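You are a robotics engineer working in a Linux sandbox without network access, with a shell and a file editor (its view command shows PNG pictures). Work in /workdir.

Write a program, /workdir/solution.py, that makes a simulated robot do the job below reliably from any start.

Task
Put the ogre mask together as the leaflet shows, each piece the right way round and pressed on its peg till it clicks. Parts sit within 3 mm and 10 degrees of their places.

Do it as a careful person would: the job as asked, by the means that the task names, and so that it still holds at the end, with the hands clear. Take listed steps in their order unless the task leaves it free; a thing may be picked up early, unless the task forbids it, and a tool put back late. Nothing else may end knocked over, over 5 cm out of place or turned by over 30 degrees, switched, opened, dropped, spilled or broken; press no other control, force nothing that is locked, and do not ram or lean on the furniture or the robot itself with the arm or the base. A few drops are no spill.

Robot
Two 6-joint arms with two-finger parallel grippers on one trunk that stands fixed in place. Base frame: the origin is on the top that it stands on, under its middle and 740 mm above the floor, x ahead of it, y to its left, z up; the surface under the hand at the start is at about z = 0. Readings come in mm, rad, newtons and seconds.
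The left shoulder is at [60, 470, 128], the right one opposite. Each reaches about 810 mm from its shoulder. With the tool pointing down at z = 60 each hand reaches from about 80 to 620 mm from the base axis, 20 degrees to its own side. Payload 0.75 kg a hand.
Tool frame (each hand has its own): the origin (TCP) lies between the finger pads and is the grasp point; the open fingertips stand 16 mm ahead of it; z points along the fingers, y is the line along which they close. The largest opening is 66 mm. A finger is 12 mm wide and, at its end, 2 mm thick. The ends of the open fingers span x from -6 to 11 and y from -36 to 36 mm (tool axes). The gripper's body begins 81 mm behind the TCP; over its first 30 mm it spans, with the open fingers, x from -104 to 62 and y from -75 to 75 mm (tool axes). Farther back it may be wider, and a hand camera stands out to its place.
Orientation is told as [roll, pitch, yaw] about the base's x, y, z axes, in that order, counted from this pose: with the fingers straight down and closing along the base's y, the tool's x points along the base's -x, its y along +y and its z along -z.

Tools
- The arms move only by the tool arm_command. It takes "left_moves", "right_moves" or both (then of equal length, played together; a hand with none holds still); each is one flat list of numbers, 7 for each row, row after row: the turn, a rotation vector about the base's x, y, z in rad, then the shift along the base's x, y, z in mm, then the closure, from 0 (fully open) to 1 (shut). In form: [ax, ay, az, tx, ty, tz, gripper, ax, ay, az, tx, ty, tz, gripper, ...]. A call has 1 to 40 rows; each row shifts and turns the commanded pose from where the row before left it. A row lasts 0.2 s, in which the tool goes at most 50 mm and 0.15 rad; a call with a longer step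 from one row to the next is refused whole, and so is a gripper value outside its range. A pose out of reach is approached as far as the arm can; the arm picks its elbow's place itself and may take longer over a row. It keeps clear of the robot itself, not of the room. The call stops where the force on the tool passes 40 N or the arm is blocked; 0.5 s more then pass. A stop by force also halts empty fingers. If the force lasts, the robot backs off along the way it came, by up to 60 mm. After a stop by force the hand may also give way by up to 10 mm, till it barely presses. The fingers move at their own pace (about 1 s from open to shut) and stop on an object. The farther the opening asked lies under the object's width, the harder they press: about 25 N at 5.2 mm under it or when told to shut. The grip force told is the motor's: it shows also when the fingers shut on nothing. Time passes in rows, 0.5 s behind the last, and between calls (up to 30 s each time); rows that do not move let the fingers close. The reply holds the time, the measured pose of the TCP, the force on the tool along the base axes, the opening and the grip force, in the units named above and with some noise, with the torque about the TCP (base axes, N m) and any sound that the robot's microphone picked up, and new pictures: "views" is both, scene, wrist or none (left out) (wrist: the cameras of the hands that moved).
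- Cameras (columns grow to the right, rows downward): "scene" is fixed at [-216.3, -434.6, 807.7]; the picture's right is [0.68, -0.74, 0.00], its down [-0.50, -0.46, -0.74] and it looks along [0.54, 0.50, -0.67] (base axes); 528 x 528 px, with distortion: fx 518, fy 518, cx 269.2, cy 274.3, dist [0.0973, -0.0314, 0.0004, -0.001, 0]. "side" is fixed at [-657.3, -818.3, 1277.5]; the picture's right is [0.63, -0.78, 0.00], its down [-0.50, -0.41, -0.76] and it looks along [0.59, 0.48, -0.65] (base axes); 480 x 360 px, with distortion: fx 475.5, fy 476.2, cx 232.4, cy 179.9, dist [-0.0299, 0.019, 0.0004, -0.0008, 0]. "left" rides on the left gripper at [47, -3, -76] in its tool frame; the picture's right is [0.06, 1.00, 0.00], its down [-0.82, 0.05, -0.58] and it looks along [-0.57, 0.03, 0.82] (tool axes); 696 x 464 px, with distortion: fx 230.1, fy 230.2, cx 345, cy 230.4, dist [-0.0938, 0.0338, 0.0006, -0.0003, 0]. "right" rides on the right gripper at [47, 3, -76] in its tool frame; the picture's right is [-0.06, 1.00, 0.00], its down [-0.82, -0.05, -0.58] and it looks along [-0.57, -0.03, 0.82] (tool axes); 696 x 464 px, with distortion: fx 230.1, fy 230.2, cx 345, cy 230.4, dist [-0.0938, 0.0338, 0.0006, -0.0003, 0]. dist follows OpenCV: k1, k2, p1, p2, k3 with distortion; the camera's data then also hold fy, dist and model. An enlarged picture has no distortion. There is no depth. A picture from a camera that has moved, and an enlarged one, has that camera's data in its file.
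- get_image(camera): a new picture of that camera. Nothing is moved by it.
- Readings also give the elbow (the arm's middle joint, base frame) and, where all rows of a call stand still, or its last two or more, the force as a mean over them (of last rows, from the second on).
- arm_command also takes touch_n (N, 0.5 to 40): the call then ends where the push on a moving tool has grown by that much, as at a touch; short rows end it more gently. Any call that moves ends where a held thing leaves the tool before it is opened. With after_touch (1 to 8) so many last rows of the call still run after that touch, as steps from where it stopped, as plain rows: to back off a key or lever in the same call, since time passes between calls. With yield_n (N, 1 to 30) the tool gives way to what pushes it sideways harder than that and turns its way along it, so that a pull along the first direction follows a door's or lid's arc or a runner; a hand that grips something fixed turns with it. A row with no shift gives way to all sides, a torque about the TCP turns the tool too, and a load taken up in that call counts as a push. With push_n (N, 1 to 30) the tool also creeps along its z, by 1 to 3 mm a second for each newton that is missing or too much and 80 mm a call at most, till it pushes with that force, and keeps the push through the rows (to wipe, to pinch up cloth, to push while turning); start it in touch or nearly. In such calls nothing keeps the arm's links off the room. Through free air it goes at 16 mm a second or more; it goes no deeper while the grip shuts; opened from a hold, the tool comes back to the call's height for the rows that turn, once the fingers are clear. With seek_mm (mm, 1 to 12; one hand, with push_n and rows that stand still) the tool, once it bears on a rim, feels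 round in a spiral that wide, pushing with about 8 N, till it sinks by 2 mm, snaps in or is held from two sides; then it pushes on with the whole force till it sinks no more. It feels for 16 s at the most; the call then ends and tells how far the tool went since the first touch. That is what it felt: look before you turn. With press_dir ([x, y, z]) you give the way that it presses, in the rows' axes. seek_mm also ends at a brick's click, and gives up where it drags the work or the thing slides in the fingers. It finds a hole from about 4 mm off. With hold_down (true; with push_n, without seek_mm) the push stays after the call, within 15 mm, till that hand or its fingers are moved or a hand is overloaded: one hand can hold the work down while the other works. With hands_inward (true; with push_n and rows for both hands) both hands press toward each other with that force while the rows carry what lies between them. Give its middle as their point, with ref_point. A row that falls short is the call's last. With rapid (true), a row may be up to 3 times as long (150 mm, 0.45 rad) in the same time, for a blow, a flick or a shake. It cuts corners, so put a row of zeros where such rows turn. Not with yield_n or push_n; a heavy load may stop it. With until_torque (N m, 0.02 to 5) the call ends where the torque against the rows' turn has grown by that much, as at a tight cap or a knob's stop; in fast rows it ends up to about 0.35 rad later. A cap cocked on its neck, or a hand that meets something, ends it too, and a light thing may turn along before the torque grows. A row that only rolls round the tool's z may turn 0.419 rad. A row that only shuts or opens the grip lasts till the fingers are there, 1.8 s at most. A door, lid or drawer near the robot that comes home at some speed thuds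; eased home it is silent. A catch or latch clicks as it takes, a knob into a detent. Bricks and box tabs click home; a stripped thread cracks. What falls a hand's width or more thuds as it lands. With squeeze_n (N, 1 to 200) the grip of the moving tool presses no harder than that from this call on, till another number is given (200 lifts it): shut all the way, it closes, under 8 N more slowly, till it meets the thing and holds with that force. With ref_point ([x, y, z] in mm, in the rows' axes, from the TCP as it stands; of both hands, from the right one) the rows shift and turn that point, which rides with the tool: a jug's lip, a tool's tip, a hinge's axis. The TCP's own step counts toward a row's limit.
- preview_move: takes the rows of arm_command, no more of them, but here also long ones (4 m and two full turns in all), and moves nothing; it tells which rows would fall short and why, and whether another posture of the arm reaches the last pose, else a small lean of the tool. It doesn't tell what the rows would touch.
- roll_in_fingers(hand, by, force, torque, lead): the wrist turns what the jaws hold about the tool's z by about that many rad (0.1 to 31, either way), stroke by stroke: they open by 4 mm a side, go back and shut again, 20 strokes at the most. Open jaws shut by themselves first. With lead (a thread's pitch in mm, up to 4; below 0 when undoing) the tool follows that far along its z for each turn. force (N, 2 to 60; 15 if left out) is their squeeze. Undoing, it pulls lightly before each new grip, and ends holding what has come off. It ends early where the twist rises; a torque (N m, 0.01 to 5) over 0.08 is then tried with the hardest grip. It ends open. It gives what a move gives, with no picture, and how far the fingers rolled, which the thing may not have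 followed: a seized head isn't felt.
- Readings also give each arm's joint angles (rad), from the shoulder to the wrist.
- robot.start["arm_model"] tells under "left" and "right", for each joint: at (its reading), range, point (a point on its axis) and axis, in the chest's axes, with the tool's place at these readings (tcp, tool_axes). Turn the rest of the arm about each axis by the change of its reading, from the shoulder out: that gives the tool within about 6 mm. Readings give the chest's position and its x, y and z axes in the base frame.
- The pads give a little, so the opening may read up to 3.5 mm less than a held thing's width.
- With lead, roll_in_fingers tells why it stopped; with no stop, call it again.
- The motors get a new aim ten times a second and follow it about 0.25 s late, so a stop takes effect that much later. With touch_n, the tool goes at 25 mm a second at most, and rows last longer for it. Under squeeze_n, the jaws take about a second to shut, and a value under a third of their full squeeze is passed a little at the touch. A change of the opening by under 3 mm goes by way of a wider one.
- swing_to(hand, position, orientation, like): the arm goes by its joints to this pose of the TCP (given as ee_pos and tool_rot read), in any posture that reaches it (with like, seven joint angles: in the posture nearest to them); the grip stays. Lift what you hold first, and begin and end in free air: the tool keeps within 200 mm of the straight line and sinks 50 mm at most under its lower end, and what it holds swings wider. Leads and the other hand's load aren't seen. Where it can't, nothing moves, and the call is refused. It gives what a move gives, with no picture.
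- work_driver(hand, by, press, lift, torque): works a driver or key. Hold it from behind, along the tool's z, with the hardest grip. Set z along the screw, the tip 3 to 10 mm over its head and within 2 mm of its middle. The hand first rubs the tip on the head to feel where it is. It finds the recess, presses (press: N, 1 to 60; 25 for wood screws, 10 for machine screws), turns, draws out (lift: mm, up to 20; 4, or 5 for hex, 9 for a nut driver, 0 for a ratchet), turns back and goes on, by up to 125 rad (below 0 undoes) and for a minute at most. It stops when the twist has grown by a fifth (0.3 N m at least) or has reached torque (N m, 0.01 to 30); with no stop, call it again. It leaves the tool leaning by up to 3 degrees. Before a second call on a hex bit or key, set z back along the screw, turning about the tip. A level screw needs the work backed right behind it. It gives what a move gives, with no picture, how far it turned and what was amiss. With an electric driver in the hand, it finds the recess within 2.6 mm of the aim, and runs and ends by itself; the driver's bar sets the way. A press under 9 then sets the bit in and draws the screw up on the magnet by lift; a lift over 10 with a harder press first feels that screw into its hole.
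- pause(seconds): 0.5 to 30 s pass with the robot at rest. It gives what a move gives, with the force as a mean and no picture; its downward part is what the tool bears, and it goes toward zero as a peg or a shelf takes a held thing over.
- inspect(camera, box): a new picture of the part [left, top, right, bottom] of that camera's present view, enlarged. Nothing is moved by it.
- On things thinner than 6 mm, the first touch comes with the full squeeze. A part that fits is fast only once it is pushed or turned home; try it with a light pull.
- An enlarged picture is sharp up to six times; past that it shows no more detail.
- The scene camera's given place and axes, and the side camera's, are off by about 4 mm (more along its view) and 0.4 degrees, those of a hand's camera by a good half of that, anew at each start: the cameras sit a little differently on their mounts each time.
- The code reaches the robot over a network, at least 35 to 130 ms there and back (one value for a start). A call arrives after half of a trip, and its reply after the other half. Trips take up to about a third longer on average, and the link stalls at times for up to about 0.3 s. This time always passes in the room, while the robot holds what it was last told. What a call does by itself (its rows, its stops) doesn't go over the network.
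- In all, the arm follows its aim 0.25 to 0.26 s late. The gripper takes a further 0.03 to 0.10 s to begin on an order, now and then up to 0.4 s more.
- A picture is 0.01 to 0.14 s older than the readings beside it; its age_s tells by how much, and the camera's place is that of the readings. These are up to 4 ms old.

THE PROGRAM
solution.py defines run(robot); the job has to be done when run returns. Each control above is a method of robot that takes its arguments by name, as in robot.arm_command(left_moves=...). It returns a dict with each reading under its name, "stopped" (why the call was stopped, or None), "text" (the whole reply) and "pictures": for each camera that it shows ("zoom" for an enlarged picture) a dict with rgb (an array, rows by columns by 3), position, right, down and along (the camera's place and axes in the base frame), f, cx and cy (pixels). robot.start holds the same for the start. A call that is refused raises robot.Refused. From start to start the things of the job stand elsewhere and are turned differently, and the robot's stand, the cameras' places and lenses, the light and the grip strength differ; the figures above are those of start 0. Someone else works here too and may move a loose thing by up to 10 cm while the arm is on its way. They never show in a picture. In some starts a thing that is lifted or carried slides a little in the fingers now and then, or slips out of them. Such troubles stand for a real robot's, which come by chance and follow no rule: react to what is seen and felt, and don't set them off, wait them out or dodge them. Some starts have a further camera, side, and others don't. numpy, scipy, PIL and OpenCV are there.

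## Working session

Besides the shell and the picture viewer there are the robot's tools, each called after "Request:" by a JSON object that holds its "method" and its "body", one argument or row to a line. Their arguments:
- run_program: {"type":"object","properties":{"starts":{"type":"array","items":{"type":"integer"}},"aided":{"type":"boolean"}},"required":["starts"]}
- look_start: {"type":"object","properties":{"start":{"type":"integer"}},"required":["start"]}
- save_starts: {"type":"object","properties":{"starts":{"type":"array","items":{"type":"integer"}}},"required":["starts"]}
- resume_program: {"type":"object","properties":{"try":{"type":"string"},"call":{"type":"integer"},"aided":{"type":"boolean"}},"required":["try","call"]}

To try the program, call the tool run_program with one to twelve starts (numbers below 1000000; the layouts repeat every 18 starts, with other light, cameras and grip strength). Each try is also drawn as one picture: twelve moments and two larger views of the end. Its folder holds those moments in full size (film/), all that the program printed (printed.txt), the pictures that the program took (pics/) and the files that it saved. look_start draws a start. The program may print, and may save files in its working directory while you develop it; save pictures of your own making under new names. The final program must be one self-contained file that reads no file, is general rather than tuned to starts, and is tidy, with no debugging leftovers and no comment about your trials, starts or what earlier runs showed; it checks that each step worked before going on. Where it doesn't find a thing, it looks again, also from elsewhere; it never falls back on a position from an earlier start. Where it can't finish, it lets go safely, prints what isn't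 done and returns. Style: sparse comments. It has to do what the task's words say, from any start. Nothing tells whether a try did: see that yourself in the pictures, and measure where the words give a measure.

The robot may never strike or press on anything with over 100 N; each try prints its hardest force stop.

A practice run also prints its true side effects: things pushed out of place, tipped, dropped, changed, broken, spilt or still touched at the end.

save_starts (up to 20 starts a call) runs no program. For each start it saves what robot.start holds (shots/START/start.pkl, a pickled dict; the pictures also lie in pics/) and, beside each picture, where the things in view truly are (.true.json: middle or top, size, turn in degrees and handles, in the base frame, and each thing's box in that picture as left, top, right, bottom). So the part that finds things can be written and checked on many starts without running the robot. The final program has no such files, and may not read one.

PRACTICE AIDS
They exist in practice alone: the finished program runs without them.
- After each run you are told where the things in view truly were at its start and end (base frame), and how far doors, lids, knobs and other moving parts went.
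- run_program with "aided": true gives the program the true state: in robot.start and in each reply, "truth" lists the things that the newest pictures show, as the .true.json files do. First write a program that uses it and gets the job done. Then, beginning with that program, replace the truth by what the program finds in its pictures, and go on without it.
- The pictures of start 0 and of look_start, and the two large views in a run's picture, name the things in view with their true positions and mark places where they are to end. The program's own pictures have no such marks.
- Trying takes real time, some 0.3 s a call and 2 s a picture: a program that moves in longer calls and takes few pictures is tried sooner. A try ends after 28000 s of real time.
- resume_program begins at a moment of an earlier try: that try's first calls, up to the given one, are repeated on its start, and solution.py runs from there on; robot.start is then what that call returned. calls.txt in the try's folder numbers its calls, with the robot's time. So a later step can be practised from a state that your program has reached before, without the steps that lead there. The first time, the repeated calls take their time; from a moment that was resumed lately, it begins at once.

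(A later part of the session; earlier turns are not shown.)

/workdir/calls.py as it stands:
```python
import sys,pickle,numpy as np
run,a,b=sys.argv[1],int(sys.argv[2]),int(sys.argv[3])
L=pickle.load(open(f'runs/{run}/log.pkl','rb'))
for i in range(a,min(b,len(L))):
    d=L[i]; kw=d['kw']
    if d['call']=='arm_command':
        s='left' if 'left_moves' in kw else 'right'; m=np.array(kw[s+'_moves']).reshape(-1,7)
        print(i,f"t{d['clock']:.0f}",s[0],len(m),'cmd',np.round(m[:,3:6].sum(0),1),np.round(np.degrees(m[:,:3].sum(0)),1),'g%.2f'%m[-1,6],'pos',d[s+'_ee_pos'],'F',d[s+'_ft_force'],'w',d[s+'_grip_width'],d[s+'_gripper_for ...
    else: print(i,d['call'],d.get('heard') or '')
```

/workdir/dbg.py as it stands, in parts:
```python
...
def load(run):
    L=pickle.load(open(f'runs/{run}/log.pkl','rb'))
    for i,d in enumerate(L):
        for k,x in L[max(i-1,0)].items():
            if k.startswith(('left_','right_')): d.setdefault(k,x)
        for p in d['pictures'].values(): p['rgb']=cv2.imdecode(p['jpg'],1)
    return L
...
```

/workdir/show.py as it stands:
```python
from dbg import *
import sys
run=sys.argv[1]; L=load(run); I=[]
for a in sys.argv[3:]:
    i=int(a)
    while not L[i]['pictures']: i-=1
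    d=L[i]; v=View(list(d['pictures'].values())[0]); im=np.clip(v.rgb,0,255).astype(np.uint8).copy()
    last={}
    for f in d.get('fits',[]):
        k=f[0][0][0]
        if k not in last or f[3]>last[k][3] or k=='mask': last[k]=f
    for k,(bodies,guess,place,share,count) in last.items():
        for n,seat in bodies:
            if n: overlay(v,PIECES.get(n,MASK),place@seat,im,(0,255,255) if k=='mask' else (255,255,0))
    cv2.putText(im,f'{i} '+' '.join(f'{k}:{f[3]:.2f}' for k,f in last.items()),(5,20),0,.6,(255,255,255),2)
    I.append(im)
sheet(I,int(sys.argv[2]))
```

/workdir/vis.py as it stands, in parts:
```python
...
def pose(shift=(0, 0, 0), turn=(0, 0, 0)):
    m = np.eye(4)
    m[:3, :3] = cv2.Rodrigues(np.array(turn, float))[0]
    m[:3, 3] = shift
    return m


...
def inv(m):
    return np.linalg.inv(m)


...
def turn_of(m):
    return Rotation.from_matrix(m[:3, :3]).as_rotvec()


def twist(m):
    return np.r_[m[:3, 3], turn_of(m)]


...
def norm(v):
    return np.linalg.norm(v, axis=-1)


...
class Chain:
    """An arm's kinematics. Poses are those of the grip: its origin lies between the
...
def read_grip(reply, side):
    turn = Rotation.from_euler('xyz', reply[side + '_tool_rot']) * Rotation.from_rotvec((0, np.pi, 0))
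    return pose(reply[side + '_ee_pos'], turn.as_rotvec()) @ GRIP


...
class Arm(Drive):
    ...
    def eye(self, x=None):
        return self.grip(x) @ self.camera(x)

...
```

Request:
{"method": "run_program", "body": {
  "starts": [5,6,7,8,9,10,11,12],
  "aided": true
}}

```text
start 5: the program ran to its end; ended at 939 s after 713 calls; force stops 0; side effects: none; picture: runs/021_start5/film.png
truly, at the start (base frame, mm): ogre mask middle [275.0, -103.0, 19.0], turned -110.0 degrees; carved nose middle [220.0, 71.0, 15.0], turned -115.0 degrees; round eye middle [73.0, 70.0, 10.0], turned -167.0 degrees; round eye middle [138.0, 81.0, 10.0], turned -141.0 degrees; gilt diadem middle [429.0, 68.0, 12.0], turned -100.0 degrees; eyebrow middle [196.0, 322.0, 8.0], turned 112.0 degrees; eyebrow middle [529.0, 142.0, 8.0], turned 110.0 degrees; fanged mouth middle [73.0, 157.0, 8.0], turned -117.0 degrees; moustache middle [369.0, 214.0, 8.0], turned 20.0 degrees; ear ornament middle [108.0, 288.0, 10.0], turned 90.0 degrees; ear ornament middle [365.0, 336.0, 10.0], turned -146.0 degrees; brow jewel middle [599.0, 222.0, 8.0], turned 68.0 degrees; leaflet middle [583.0, -159.0, 133.0], turned -99.0 degrees
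truly, at the end (base frame, mm): ogre mask middle [276.0, -101.0, 19.0], turned -109.0 degrees; carved nose middle [277.0, -101.0, 45.0], turned -109.0 degrees; round eye middle [310.0, -77.0, 40.0], turned -126.0 degrees; round eye middle [288.0, -141.0, 40.0], turned 170.0 degrees; gilt diadem middle [366.0, -133.0, 42.0], turned -110.0 degrees; eyebrow middle [340.0, -86.0, 38.0], turned -110.0 degrees; eyebrow middle [316.0, -153.0, 38.0], turned -110.0 degrees; fanged mouth middle [207.0, -77.0, 38.0], turned -109.0 degrees; moustache middle [239.0, -88.0, 38.0], turned -109.0 degrees; ear ornament middle [252.0, -188.0, 24.0], turned 70.0 degrees; ear ornament middle [312.0, -18.0, 24.0], turned 71.0 degrees; brow jewel middle [360.0, -131.0, 53.0], turned 53.0 degrees; enamel tin middle [518.0, -569.0, 26.0], turned -99.0 degrees; leaflet middle [583.0, -159.0, 133.0], turned -99.0 degrees; enamel tin middle [500.0, -678.0, 26.0], turned -99.0 degrees; enamel tin middle [568.0, -633.0, 26.0], turned -99.0 degrees
truly, parts that move: desk fan speed dial turns from 0 (shut) to 120 (open) degrees: 0 at the start, 0 to 0 on the way, 0 at the end
The mask is put together.
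cpu 76 mounted 11 setbacks 1 ['see_piece: the eyebrow is not where it was']

start 6: the program ran to its end; ended at 778 s after 560 calls; force stops 0; side effects: none; picture: runs/021_start6/film.png
truly, at the start (base frame, mm): ogre mask middle [270.0, -124.0, 19.0], turned -111.0 degrees; carved nose middle [580.0, 238.0, 15.0], turned -82.0 degrees; round eye middle [204.0, 250.0, 10.0], turned 173.0 degrees; round eye middle [120.0, 313.0, 10.0], turned 64.0 degrees; gilt diadem middle [458.0, 106.0, 12.0], turned 75.0 degrees; eyebrow middle [144.0, 34.0, 8.0], turned -161.0 degrees; eyebrow middle [510.0, 200.0, 8.0], turned 108.0 degrees; fanged mouth middle [231.0, 174.0, 8.0], turned -163.0 degrees; moustache middle [355.0, 157.0, 8.0], turned -106.0 degrees; ear ornament middle [95.0, 134.0, 10.0], turned -81.0 degrees; ear ornament middle [407.0, 289.0, 10.0], turned 18.0 degrees; brow jewel middle [329.0, 241.0, 8.0], turned -136.0 degrees; leaflet middle [583.0, -159.0, 133.0], turned -99.0 degrees
truly, at the end (base frame, mm): ogre mask middle [270.0, -120.0, 19.0], turned -111.0 degrees; carved nose middle [271.0, -121.0, 45.0], turned -111.0 degrees; round eye middle [280.0, -161.0, 40.0], turned 147.0 degrees; round eye middle [305.0, -97.0, 40.0], turned 79.0 degrees; gilt diadem middle [359.0, -155.0, 42.0], turned -112.0 degrees; eyebrow middle [308.0, -174.0, 38.0], turned -111.0 degrees; eyebrow middle [334.0, -107.0, 38.0], turned -112.0 degrees; fanged mouth middle [201.0, -94.0, 38.0], turned -111.0 degrees; moustache middle [188.0, 44.0, 8.0], turned -106.0 degrees; ear ornament middle [95.0, 134.0, 10.0], turned -81.0 degrees; ear ornament middle [407.0, 289.0, 10.0], turned 18.0 degrees; brow jewel middle [329.0,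 241.0, 8.0], turned -136.0 degrees; leaflet middle [583.0, -159.0, 133.0], turned -99.0 degrees; enamel tin middle [518.0, -569.0, 26.0], turned -99.0 degrees; enamel tin middle [586.0, -525.0, 26.0], turned -99.0 degrees; desk fan speed dial middle [539.0, 679.0, 202.0], turned to 0.0 degrees (shut 0.0, open 120.0)
truly, parts that move: desk fan speed dial turns from 0 (shut) to 120 (open) degrees: 0 at the start, 0 to 0 on the way, 0 at the end
Not done: moustache, ear ornament, ear ornament, jewel (the moustache is not where it was).
cpu 97 mounted 7 setbacks 8 ['see_piece: the moustache is not where it was', 'see_piece: the moustache is not where it was', 'see_piece: the moustache is not where it was', 'see_piece: the moustache is not where it was']

start 7: the program ran to its end; ended at 935 s after 728 calls; force stops 0; side effects: none; picture: runs/021_start7/film.png
truly, at the start (base frame, mm): ogre mask middle [247.0, -144.0, 19.0], turned -106.0 degrees; carved nose middle [362.0, 16.0, 15.0], turned -96.0 degrees; round eye middle [135.0, 31.0, 10.0], turned 117.0 degrees; round eye middle [259.0, 239.0, 10.0], turned 94.0 degrees; gilt diadem middle [437.0, 106.0, 12.0], turned -133.0 degrees; eyebrow middle [169.0, 181.0, 8.0], turned -7.0 degrees; eyebrow middle [340.0, 323.0, 8.0], turned -145.0 degrees; fanged mouth middle [171.0, 292.0, 8.0], turned -9.0 degrees; moustache middle [292.0, 142.0, 8.0], turned 20.0 degrees; ear ornament middle [381.0, 219.0, 10.0], turned -107.0 degrees; ear ornament middle [526.0, 212.0, 10.0], turned -100.0 degrees; brow jewel middle [121.0, 98.0, 8.0], turned -85.0 degrees; leaflet middle [583.0, -159.0, 133.0], turned -99.0 degrees
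truly, at the end (base frame, mm): ogre mask middle [249.0, -146.0, 19.0], turned -106.0 degrees; carved nose middle [249.0, -146.0, 45.0], turned -106.0 degrees; round eye middle [263.0, -185.0, 40.0], turned 71.0 degrees; round eye middle [281.0, -120.0, 40.0], turned 79.0 degrees; gilt diadem middle [341.0, -172.0, 42.0], turned -106.0 degrees; eyebrow middle [292.0, -196.0, 38.0], turned -102.0 degrees; eyebrow middle [311.0, -126.0, 38.0], turned -106.0 degrees; fanged mouth middle [178.0, -126.0, 38.0], turned -106.0 degrees; moustache middle [211.0, -135.0, 38.0], turned -106.0 degrees; ear ornament middle [279.0, -61.0, 24.0], turned -105.0 degrees; ear ornament middle [230.0, -234.0, 24.0], turned -106.0 degrees; brow jewel middle [334.0, -170.0, 53.0], turned -130.0 degrees; enamel tin middle [518.0, -569.0, 26.0], turned -99.0 degrees; leaflet middle [583.0, -159.0, 133.0], turned -99.0 degrees; enamel tin middle [586.0, -525.0, 26.0], turned -99.0 degrees; enamel tin middle [500.0, -678.0, 26.0], turned -99.0 degrees
truly, parts that move: desk fan speed dial turns from 0 (shut) to 120 (open) degrees: 0 at the start, 0 to 0 on the way, 0 at the end
The mask is put together.
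cpu 81 mounted 11 setbacks 0 []

start 8: the program ran to its end; ended at 984 s after 665 calls; force stops 0; side effects: none; picture: runs/021_start8/film.png
truly, at the start (base frame, mm): ogre mask middle [280.0, -110.0, 19.0], turned -99.0 degrees; carved nose middle [99.0, 108.0, 15.0], turned 137.0 degrees; round eye middle [119.0, -13.0, 10.0], turned -91.0 degrees; round eye middle [220.0, 175.0, 10.0], turned -172.0 degrees; gilt diadem middle [421.0, 67.0, 12.0], turned -104.0 degrees; eyebrow middle [248.0, 35.0, 8.0], turned -105.0 degrees; eyebrow middle [288.0, 309.0, 8.0], turned 154.0 degrees; fanged mouth middle [125.0, 259.0, 8.0], turned 12.0 degrees; moustache middle [447.0, 221.0, 8.0], turned -135.0 degrees; ear ornament middle [515.0, 146.0, 10.0], turned 165.0 degrees; ear ornament middle [445.0, 358.0, 10.0], turned 154.0 degrees; brow jewel middle [377.0, 258.0, 8.0], turned 85.0 degrees; leaflet middle [579.0, -156.0, 133.0], turned -97.0 degrees
truly, at the end (base frame, mm): ogre mask middle [276.0, -110.0, 19.0], turned -99.0 degrees; carved nose middle [277.0, -110.0, 45.0], turned -99.0 degrees; round eye middle [294.0, -147.0, 40.0], turned -131.0 degrees; round eye middle [305.0, -80.0, 40.0], turned 179.0 degrees; gilt diadem middle [370.0, -125.0, 42.0], turned -99.0 degrees; eyebrow middle [325.0, -154.0, 38.0], turned -99.0 degrees; eyebrow middle [336.0, -83.0, 38.0], turned -99.0 degrees; fanged mouth middle [203.0, -98.0, 38.0], turned -99.0 degrees; moustache middle [227.0, 44.0, 8.0], turned -136.0 degrees; ear ornament middle [515.0, 146.0, 10.0], turned 165.0 degrees; ear ornament middle [445.0, 358.0, 10.0], turned 154.0 degrees; brow jewel middle [377.0, 258.0, 8.0], turned 85.0 degrees; leaflet middle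 [579.0, -156.0, 133.0], turned -97.0 degrees; enamel tin middle [518.0, -569.0, 26.0], turned -99.0 degrees; enamel tin middle [586.0, -525.0, 26.0], turned -99.0 degrees; enamel tin middle [500.0, -678.0, 26.0], turned -99.0 degrees
truly, parts that move: desk fan speed dial turns from 0 (shut) to 120 (open) degrees: 0 at the start, 0 to 0 on the way, 0 at the end
Not done: moustache, ear ornament, ear ornament, jewel (the moustache is not where it was).
cpu 154 mounted 7 setbacks 8 ['see_piece: the moustache is not where it was', 'see_piece: the moustache is not where it was', 'see_piece: the moustache is not where it was', 'see_piece: the moustache is not where it was']

start 9: the program ran to its end; ended at 1069 s after 793 calls; force stops 0; side effects: none; picture: runs/021_start9/film.png
truly, at the start (base frame, mm): ogre mask middle [287.0, -114.0, 19.0], turned -83.0 degrees; carved nose middle [363.0, 85.0, 15.0], turned -99.0 degrees; round eye middle [127.0, 44.0, 10.0], turned -70.0 degrees; round eye middle [324.0, 182.0, 10.0], turned -46.0 degrees; gilt diadem middle [452.0, 116.0, 12.0], turned -94.0 degrees; eyebrow middle [194.0, 78.0, 8.0], turned -40.0 degrees; eyebrow middle [156.0, 229.0, 8.0], turned -80.0 degrees; fanged mouth middle [596.0, 214.0, 8.0], turned -145.0 degrees; moustache middle [448.0, 262.0, 8.0], turned -134.0 degrees; ear ornament middle [436.0, 365.0, 10.0], turned 22.0 degrees; ear ornament middle [217.0, 364.0, 10.0], turned -152.0 degrees; brow jewel middle [211.0, 160.0, 8.0], turned -43.0 degrees; leaflet middle [619.0, -124.0, 133.0], turned -99.0 degrees
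truly, at the end (base frame, mm): ogre mask middle [290.0, -115.0, 19.0], turned -84.0 degrees; carved nose middle [291.0, -115.0, 45.0], turned -83.0 degrees; round eye middle [318.0, -146.0, 40.0], turned -95.0 degrees; round eye middle [311.0, -79.0, 40.0], turned -98.0 degrees; gilt diadem middle [385.0, -105.0, 42.0], turned -84.0 degrees; eyebrow middle [349.0, -145.0, 38.0], turned -84.0 degrees; eyebrow middle [341.0, -74.0, 38.0], turned -84.0 degrees; fanged mouth middle [217.0, -123.0, 38.0], turned -86.0 degrees; moustache middle [251.0, -120.0, 38.0], turned -84.0 degrees; ear ornament middle [287.0, -25.0, 24.0], turned -84.0 degrees; ear ornament middle [306.0, -204.0, 24.0], turned 96.0 degrees; brow jewel middle [379.0, -106.0, 53.0], turned -14.0 degrees; enamel tin middle [553.0, -534.0, 26.0], turned -99.0 degrees; enamel tin middle [621.0, -489.0, 26.0], turned -99.0 degrees; leaflet middle [619.0, -124.0, 133.0], turned -99.0 degrees; enamel tin middle [535.0, -642.0, 26.0], turned -99.0 degrees
The mask is put together.
cpu 85 mounted 11 setbacks 2 ['see_piece: the diadem is not where it was', 'see_piece: the moustache is not where it was']

start 10: the program ran to its end; ended at 973 s after 742 calls; force stops 0; side effects: none; picture: runs/021_start10/film.png
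truly, at the start (base frame, mm): ogre mask middle [286.0, -77.0, 19.0], turned -98.0 degrees; carved nose middle [96.0, 55.0, 15.0], turned -114.0 degrees; round eye middle [351.0, 137.0, 10.0], turned -26.0 degrees; round eye middle [223.0, 210.0, 10.0], turned -172.0 degrees; gilt diadem middle [449.0, 177.0, 12.0], turned 18.0 degrees; eyebrow middle [279.0, 106.0, 8.0], turned -116.0 degrees; eyebrow middle [315.0, 205.0, 8.0], turned -121.0 degrees; fanged mouth middle [68.0, 150.0, 8.0], turned -50.0 degrees; moustache middle [206.0, 320.0, 8.0], turned 61.0 degrees; ear ornament middle [361.0, 307.0, 10.0], turned -114.0 degrees; ear ornament middle [454.0, 351.0, 10.0], turned 137.0 degrees; brow jewel middle [411.0, 250.0, 8.0], turned -17.0 degrees; leaflet middle [601.0, -142.0, 133.0], turned -103.0 degrees
truly, at the end (base frame, mm): ogre mask middle [280.0, -86.0, 19.0], turned -99.0 degrees; carved nose middle [281.0, -86.0, 45.0], turned -99.0 degrees; round eye middle [299.0, -123.0, 40.0], turned -35.0 degrees; round eye middle [310.0, -56.0, 40.0], turned 179.0 degrees; gilt diadem middle [375.0, -101.0, 42.0], turned -99.0 degrees; eyebrow middle [330.0, -130.0, 38.0], turned -98.0 degrees; eyebrow middle [340.0, -59.0, 38.0], turned -95.0 degrees; fanged mouth middle [208.0, -75.0, 38.0], turned -99.0 degrees; moustache middle [241.0, -80.0, 38.0], turned -99.0 degrees; ear ornament middle [273.0, -176.0, 24.0], turned 81.0 degrees; ear ornament middle [300.0, 2.0, 24.0], turned 81.0 degrees; brow jewel middle [369.0, -100.0, 53.0], turned -24.0 degrees; enamel tin middle [553.0, -534.0, 26.0], turned -99.0 degrees; leaflet middle [601.0, -142.0, 133.0], turned -103.0 degrees; enamel tin middle [621.0, -489.0, 26.0], turned -99.0 degrees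; enamel tin middle [535.0, -642.0, 26.0], turned -99.0 degrees
The mask is put together.
cpu 81 mounted 11 setbacks 0 []

start 11: the program ran to its end; ended at 1237 s after 1027 calls; force stops 0; side effects: none; picture: runs/021_start11/film.png
truly, at the start (base frame, mm): ogre mask middle [255.0, -143.0, 19.0], turned -84.0 degrees; carved nose middle [445.0, 54.0, 15.0], turned -135.0 degrees; round eye middle [158.0, 96.0, 10.0], turned -6.0 degrees; round eye middle [308.0, 287.0, 10.0], turned 108.0 degrees; gilt diadem middle [543.0, 165.0, 12.0], turned -144.0 degrees; eyebrow middle [282.0, 224.0, 8.0], turned -41.0 degrees; eyebrow middle [237.0, 170.0, 8.0], turned 175.0 degrees; fanged mouth middle [463.0, 340.0, 8.0], turned 102.0 degrees; moustache middle [47.0, 188.0, 8.0], turned -9.0 degrees; ear ornament middle [370.0, 197.0, 10.0], turned -105.0 degrees; ear ornament middle [254.0, 353.0, 10.0], turned 67.0 degrees; brow jewel middle [235.0, 259.0, 8.0], turned 111.0 degrees; leaflet middle [583.0, -159.0, 133.0], turned -99.0 degrees
truly, at the end (base frame, mm): ogre mask middle [215.0, -218.0, 19.0], turned -83.0 degrees; carved nose middle [216.0, -218.0, 45.0], turned -83.0 degrees; round eye middle [243.0, -249.0, 40.0], turned -1.0 degrees; round eye middle [235.0, -181.0, 40.0], turned 114.0 degrees; gilt diadem middle [310.0, -206.0, 42.0], turned -83.0 degrees; eyebrow middle [266.0, -175.0, 38.0], turned -84.0 degrees; eyebrow middle [274.0, -247.0, 38.0], turned -84.0 degrees; fanged mouth middle [142.0, -226.0, 38.0], turned -83.0 degrees; moustache middle [176.0, -222.0, 38.0], turned -83.0 degrees; ear ornament middle [232.0, -306.0, 24.0], turned -83.0 degrees; ear ornament middle [211.0, -128.0, 24.0],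 turned -84.0 degrees; brow jewel middle [304.0, -207.0, 53.0], turned 118.0 degrees; leaflet middle [583.0, -159.0, 133.0], turned -99.0 degrees; enamel tin middle [518.0, -569.0, 26.0], turned -99.0 degrees; desk fan speed dial middle [539.0, 679.0, 202.0], turned to 0.0 degrees (shut 0.0, open 120.0); enamel tin middle [500.0, -678.0, 26.0], turned -99.0 degrees
truly, parts that move: desk fan speed dial turns from 0 (shut) to 120 (open) degrees: 0 at the start, 0 to 0 on the way, 0 at the end; desk fan vanes turns from 0 (shut) to 180 (open) degrees: 0 at the start, 0 to 0 on the way, 0 at the end
The mask is put together.
cpu 94 mounted 11 setbacks 4 ['mount: the nose does not go on its peg', 'mount: the piece has slid in the fingers', 'see_piece: the moustache is not where it was', 'see_piece: the moustache is not where it was']

start 12: the program ran to its end; ended at 1093 s after 800 calls; force stops 0; side effects: none; picture: runs/021_start12/film.png
truly, at the start (base frame, mm): ogre mask middle [274.0, -128.0, 19.0], turned -89.0 degrees; carved nose middle [362.0, 190.0, 15.0], turned 67.0 degrees; round eye middle [290.0, 264.0, 10.0], turned -10.0 degrees; round eye middle [163.0, 257.0, 10.0], turned -80.0 degrees; gilt diadem middle [400.0, 66.0, 12.0], turned -61.0 degrees; eyebrow middle [460.0, 189.0, 8.0], turned -56.0 degrees; eyebrow middle [169.0, 93.0, 8.0], turned -17.0 degrees; fanged mouth middle [48.0, 137.0, 8.0], turned -154.0 degrees; moustache middle [237.0, 154.0, 8.0], turned 84.0 degrees; ear ornament middle [478.0, 251.0, 10.0], turned -136.0 degrees; ear ornament middle [381.0, 329.0, 10.0], turned 53.0 degrees; brow jewel middle [242.0, 331.0, 8.0], turned -77.0 degrees; leaflet middle [583.0, -159.0, 133.0],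 turned -99.0 degrees
truly, at the end (base frame, mm): ogre mask middle [273.0, -134.0, 19.0], turned -90.0 degrees; carved nose middle [274.0, -134.0, 45.0], turned -90.0 degrees; round eye middle [298.0, -100.0, 40.0], turned -11.0 degrees; round eye middle [297.0, -168.0, 40.0], turned -102.0 degrees; gilt diadem middle [369.0, -135.0, 42.0], turned -90.0 degrees; eyebrow middle [328.0, -98.0, 38.0], turned -90.0 degrees; eyebrow middle [328.0, -170.0, 38.0], turned -90.0 degrees; fanged mouth middle [200.0, -134.0, 38.0], turned -90.0 degrees; moustache middle [234.0, -134.0, 38.0], turned -88.0 degrees; ear ornament middle [279.0, -224.0, 24.0], turned 89.0 degrees; ear ornament middle [280.0, -44.0, 24.0], turned -89.0 degrees; brow jewel middle [363.0, -135.0, 53.0], turned -81.0 degrees; leaflet middle [583.0, -159.0, 133.0], turned -99.0 degrees; enamel tin middle [518.0, -569.0, 26.0], turned -99.0 degrees; enamel tin middle [586.0, -525.0, 26.0], turned -99.0 degrees; desk fan speed dial middle [539.0, 679.0, 202.0], turned to 0.0 degrees (shut 0.0, open 120.0)
truly, parts that move: desk fan speed dial turns from 0 (shut) to 120 (open) degrees: 0 at the start, 0 to 0 on the way, 0 at the end
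The mask is put together.
cpu 86 mounted 11 setbacks 1 ['see_piece: the eye is not where it was']
```

```bash
cd /workdir && cat > tr.py <<'E'
# truth changes over a run: python3 tr.py RUN name [a b]
import sys,pickle,numpy as np
L=pickle.load(open(f'runs/{sys.argv[1]}/log.pkl','rb')); last={}
a,b=(int(sys.argv[3]),int(sys.argv[4])) if len(sys.argv)>3 else (0,99999)
for i,d in enumerate(L):
    T=d.get('truth') or []
    T=T.get('things',[]) if isinstance(T,dict) else T
    now=[(tuple(t['centre']),t.get('yaw'),t.get('tilt')) for t in T if sys.argv[2] in t['name'] and 'centre' in t]
    if now and now!=last and a<=i<b: print(i,d['call'][:3],now)
    last=now or last
E
python3 tr.py 021_start11 mask | head -30; sed -n 18,75p runs/021_start11/trace.txt | cut -c1-150; grep -n "moustache" runs/021_start6/trace.txt | head -20 | cut -c1-170
```

```text
0 sta [((255.0, -143.0, 19.0), -84.0, 0)]
69 arm [((214.0, -211.0, 19.0), -83.0, 0)]
70 arm [((209.0, -220.0, 19.0), -84.0, 0)]
284 arm [((209.0, -219.0, 19.0), -84.0, 0)]
285 arm [((210.0, -219.0, 19.0), -84.0, 0)]
325 arm [((210.0, -219.0, 19.0), -83.0, 0)]
327 arm [((211.0, -219.0, 19.0), -83.0, 0)]
331 arm [((210.0, -219.0, 19.0), -83.0, 0)]
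390 arm [((210.0, -218.0, 19.0), -83.0, 0)]
391 arm [((211.0, -218.0, 19.0), -83.0, 0)]
453 arm [((212.0, -218.0, 19.0), -83.0, 0)]
523 arm [((213.0, -218.0, 19.0), -83.0, 0)]
590 arm [((214.0, -218.0, 19.0), -83.0, 0)]
674 arm [((215.0, -218.0, 19.0), -83.0, 0)]
805 arm [((215.0, -217.0, 19.0), -83.0, 0)]
953 arm [((215.0, -218.0, 19.0), -83.0, 0)]
  43  > bring_near nose<443.3 53.1 0.0 | 0.0 0.0 -135.4> ((0.74 <0.0 2.3 6.0 | 0.0 0.0 0.0>) (0.20 <0.0 2.3 6.0 | 0.0 0.0 180.0>))
  43   > pick L nose<443.3 53.1 0.0 | 0.0 0.0 -135.4> <0.0 2.3 5.0 | 0.0 0.0 0.0>
  46    see_piece L nose<443.3 53.1 0.0 | 0.0 0.0 -135.4> True -> None [1] fit(0.93,180)nose<443.9 52.6 0.0 | 0.0 0.0 -135.2>
  48    see_piece L nose<443.9 52.6 0.0 | 0.0 0.0 -135.2> False -> None [1] fit(1.00,194)nose<444.0 52.5 0.0 | 0.0 0.0 -135.3>
  52    descend L <445.6 50.9 5.0 | 0.0 0.0 -135.3> 1.20 -> 0.66 [4] <-0.0 -0.5 0.7 | 0.3 -0.2 -0.1>
  55    see_held L -> None [1] fit(0.94,148) w 51.2 grasp <-1.8 2.8 3.3 | 0.4 -0.0 -0.2>
  55   > put_down L <306.0 6.0 0.0 | 0.0 0.0 -135.4>
  59    see_held L -> None [1] fit(0.90,142) w 51.2 grasp <-1.7 2.8 3.0 | 0.5 0.1 -0.2>
  64    descend L <306.0 6.0 -1.0 | 0.0 0.0 -135.4> 3 1.50 -> 2.03 [5] <0.1 0.4 2.0 | 1.3 0.2 -0.1>
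  66  > pick R nose<306.2 5.6 0.0 | 0.0 0.0 -135.5> <0.0 2.3 6.0 | 0.0 0.0 180.0>
  72   see_piece R nose<306.2 5.6 0.0 | 0.0 0.0 -135.5> True -> None [1] fit(0.94,182)nose<308.2 6.0 0.0 | 0.0 0.0 -136.7>
  74   see_piece R nose<308.2 6.0 0.0 | 0.0 0.0 -136.7> False -> None [1] fit(1.00,194)nose<308.4 6.1 0.0 | 0.0 0.0 -136.5>
  80   descend R <310.0 4.4 6.0 | 0.0 0.0 43.5> 1.20 -> -0.37 [6] <0.2 0.5 -0.4 | 0.5 -0.1 -0.1>
  83   see_held R -> None [1] fit(0.89,140) w 51.2 grasp <-0.9 2.7 4.1 | -0.4 -0.1 179.9>
  83 > mount nose <0.0 0.0 0.0 | 0.0 0.0 0.0> <0.0 2.3 6.0 | 0.0 0.0 180.0>
  86  see_held R -> None [0] fit(0.78,123) w 51.2 grasp <-0.9 2.7 4.2 | -0.3 0.2 179.6>
  86  see_mask R -> False [0] fit(0.04,27)mask<251.8 -145.2 30.0 | 0.0 0.0 -84.0>
  86  see_both R -> False [1] nose rel <-0.6 3.1 48.6 | 0.1 0.1 0.3>
  86  > find_mask 
  88   search_mask R -> True [0] fit(0.96,341)mask<204.9 -222.2 30.0 | 0.0 0.0 -84.1>
  91  see_held R -> None [0] fit(0.74,118) w 51.2 grasp <-1.0 2.7 4.4 | -0.3 0.5 179.7>
  91  see_mask R -> True [0] fit(0.98,613)mask<205.3 -222.0 30.0 | 0.0 0.0 -84.1>
  91  see_both R -> True [1] nose rel <1.2 0.4 44.5 | -0.0 -0.6 -0.2>
  94  descend R <205.3 -222.0 43.0 | 0.0 0.0 -84.1> 1.20 1.50 -> -1.11 [2] <0.7 0.0 -1.1 | 0.9 1.2 0.3>
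  95  see_held R -> None [0] fit(0.76,120) w 51.2 grasp <-1.0 2.8 4.5 | -0.2 0.3 179.7>
  95  see_mask R -> True [0] fit(0.96,479)mask<205.3 -221.9 30.0 | 0.0 0.0 -84.1>
  95  see_both R -> True [1] nose rel <0.4 1.7 11.6 | 0.7 1.4 0.2>
  97  descend R <205.3 -221.9 40.5 | 0.0 0.0 -84.1> 1.00 -> -0.10 [2] <0.1 -0.5 -0.1 | 0.8 1.8 0.1>
 100  push R <205.3 -221.9 30.0 | 0.0 0.0 -84.1> -3 -> None [3] snaps 0 free 2.7 <-0.8 0.4 8.5 | 1.3 2.4 0.1>
 101  see_held R -> None [0] fit(0.74,118) w 51.2 grasp <-0.9 2.8 4.5 | -0.1 0.3 179.6>
 101  see_mask R -> True [0] fit(0.94,430)mask<205.6 -221.9 30.0 | 0.0 0.0 -84.1>
 101  see_both R -> True [1] nose rel <-1.2 2.2 8.3 | 1.1 2.3 0.3>
 103  descend R <205.6 -221.9 43.0 | 0.0 0.0 -84.1> 1.20 1.50 -> 1.31 [1] <0.3 -0.7 1.3 | 1.2 2.8 0.2>
 104  see_held R -> None [0] fit(0.78,123) w 51.2 grasp <-1.0 2.8 4.7 | -0.0 0.5 179.9>
 104  see_mask R -> True [0] fit(0.96,498)mask<205.5 -222.0 30.0 | 0.0 0.0 -84.1>
 104  see_both R -> True [1] nose rel <0.2 1.1 14.0 | 0.9 2.6 -0.2>
 106  descend R <205.5 -222.0 40.5 | 0.0 0.0 -84.1> 1.00 -> 0.79 [2] <0.3 -0.4 0.8 | 2.3 2.6 -0.2>
 110  push R <205.5 -222.0 30.0 | 0.0 0.0 -84.1> -3 -> None [4] snaps 0 free 0.0 <-0.5 0.4 8.0 | 0.7 0.3 0.2>
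 111  see_held R -> None [0] fit(0.78,123) w 51.2 grasp <-0.9 2.8 4.6 | 0.0 0.3 179.8>
 111  see_mask R -> True [0] fit(0.96,436)mask<205.4 -221.8 30.0 | 0.0 0.0 -84.1>
 111  see_both R -> True [1] nose rel <-0.8 2.2 7.8 | 0.5 0.3 0.3>
 113  descend R <205.4 -221.8 43.0 | 0.0 0.0 -84.1> 1.20 1.50 -> 1.26 [1] <-0.2 0.1 1.3 | 0.5 0.7 0.3>
 114  see_held R -> None [0] fit(0.77,122) w 51.2 grasp <-1.0 2.8 4.6 | 0.0 0.5 179.8>
 114  see_mask R -> True [0] fit(0.96,511)mask<205.4 -221.9 30.0 | 0.0 0.0 -84.1>
 114  see_both R -> True [1] nose rel <-0.3 1.9 13.9 | 0.4 0.5 0.3>
 116  descend R <205.4 -221.9 40.5 | 0.0 0.0 -84.1> 1.00 -> -0.35 [2] <-0.4 -0.3 -0.4 | 0.8 1.3 0.4>
 119  push R <205.4 -221.9 30.0 | 0.0 0.0 -84.1> -3 -> None [3] snaps 0 free -0.7 <0.6 -0.1 8.3 | 1.4 2.0 -0.0>
 120  see_held R -> None [0] fit(0.77,122) w 51.2 grasp <-0.9 2.9 4.7 | 0.1 0.4 179.9>
 120  see_mask R -> True [0] fit(0.94,429)mask<205.4 -221.7 30.0 | 0.0 0.0 -84.1>
 120  see_both R -> True [1] nose rel <0.0 1.7 7.9 | 1.2 2.0 -0.1>
 122  descend R <205.4 -221.7 43.0 | 0.0 0.0 -84.1> 1.20 1.50 -> 1.47 [1] <0.8 0.5 1.5 | 1.2 2.3 0.2>
 123  see_held R -> None [0] fit(0.77,122) w 51.2 grasp <-1.0 2.9 4.7 | 0.2 0.6 179.8>
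 123  see_mask R -> True [0] fit(0.95,503)mask<205.4 -221.7 30.0 | 0.0 0.0 -84.1>
 123  see_both R -> True [1] nose rel <0.5 2.1 14.2 | 1.0 2.0 0.2>
 126  descend R <205.5 -222.6 40.5 | 0.0 0.0 -84.1> 1.00 -> 0.89 [3] <0.2 0.2 0.9 | 1.2 2.8 0.4>
 132  push R <205.5 -222.6 30.0 | 0.0 0.0 -84.1> -3 -> None [6] snaps 0 free -1.1 <-0.4 1.0 7.9 | 0.0 1.0 -0.1>
 133  see_held R -> None [0] fit(0.77,122) w 51.2 grasp <-1.0 2.9 4.5 | 0.2 0.5 179.8>
 133  see_mask R -> True [0] fit(0.96,432)mask<205.5 -221.7 30.0 | 0.0 0.0 -84.1>
225: 445 > fetch moustache <0.0 -38.0 0.0 | 0.0 0.0 0.0>
226: 445  > bring_near moustache<353.4 156.2 0.0 | 0.0 0.0 -106.3> ((0.04 <-28.0 -2.2 7.0 | 0.0 0.0 -176.6>))
227: 445   > pick L moustache<353.4 156.2 0.0 | 0.0 0.0 -106.3> <0.0 -2.2 5.0 | 0.0 0.0 -3.4>
230: 453    !! see_piece: the moustache is not where it was
231: 453   !! pick: the moustache is not where it was
232: 453  !! bring_near: the moustache is not where it was
233: 453 !! fetch: the moustache is not where it was
235: 453 > fetch moustache <0.0 -38.0 0.0 | 0.0 0.0 0.0>
236: 453  > bring_near moustache<352.9 156.5 0.0 | 0.0 0.0 -106.3> ((0.04 <-28.0 -2.2 7.0 | 0.0 0.0 -176.6>))
237: 453   > pick L moustache<352.9 156.5 0.0 | 0.0 0.0 -106.3> <0.0 -2.2 5.0 | 0.0 0.0 176.6>
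238: 455    see_piece L moustache<352.9 156.5 0.0 | 0.0 0.0 -106.3> True -> None [1] fit(0.66,314)moustache<353.6 156.2 0.0 | 0.0 0.0 -106.3>
241: 462    !! see_piece: the moustache is not where it was
242: 462   !! pick: the moustache is not where it was
243: 462  !! bring_near: the moustache is not where it was
244: 462 !! fetch: the moustache is not where it was
246: 462 > fetch moustache <0.0 -38.0 0.0 | 0.0 0.0 0.0>
247: 462  > bring_near moustache<273.9 118.6 0.0 | 0.0 0.0 -105.8> ((0.04 <-28.0 -2.2 7.0 | 0.0 0.0 -176.6>))
248: 462   > pick L moustache<273.9 118.6 0.0 | 0.0 0.0 -105.8> <0.0 -2.2 5.0 | 0.0 0.0 -3.4>
251: 467    !! see_piece: the moustache is not where it was
252: 467   !! pick: the moustache is not where it was
```

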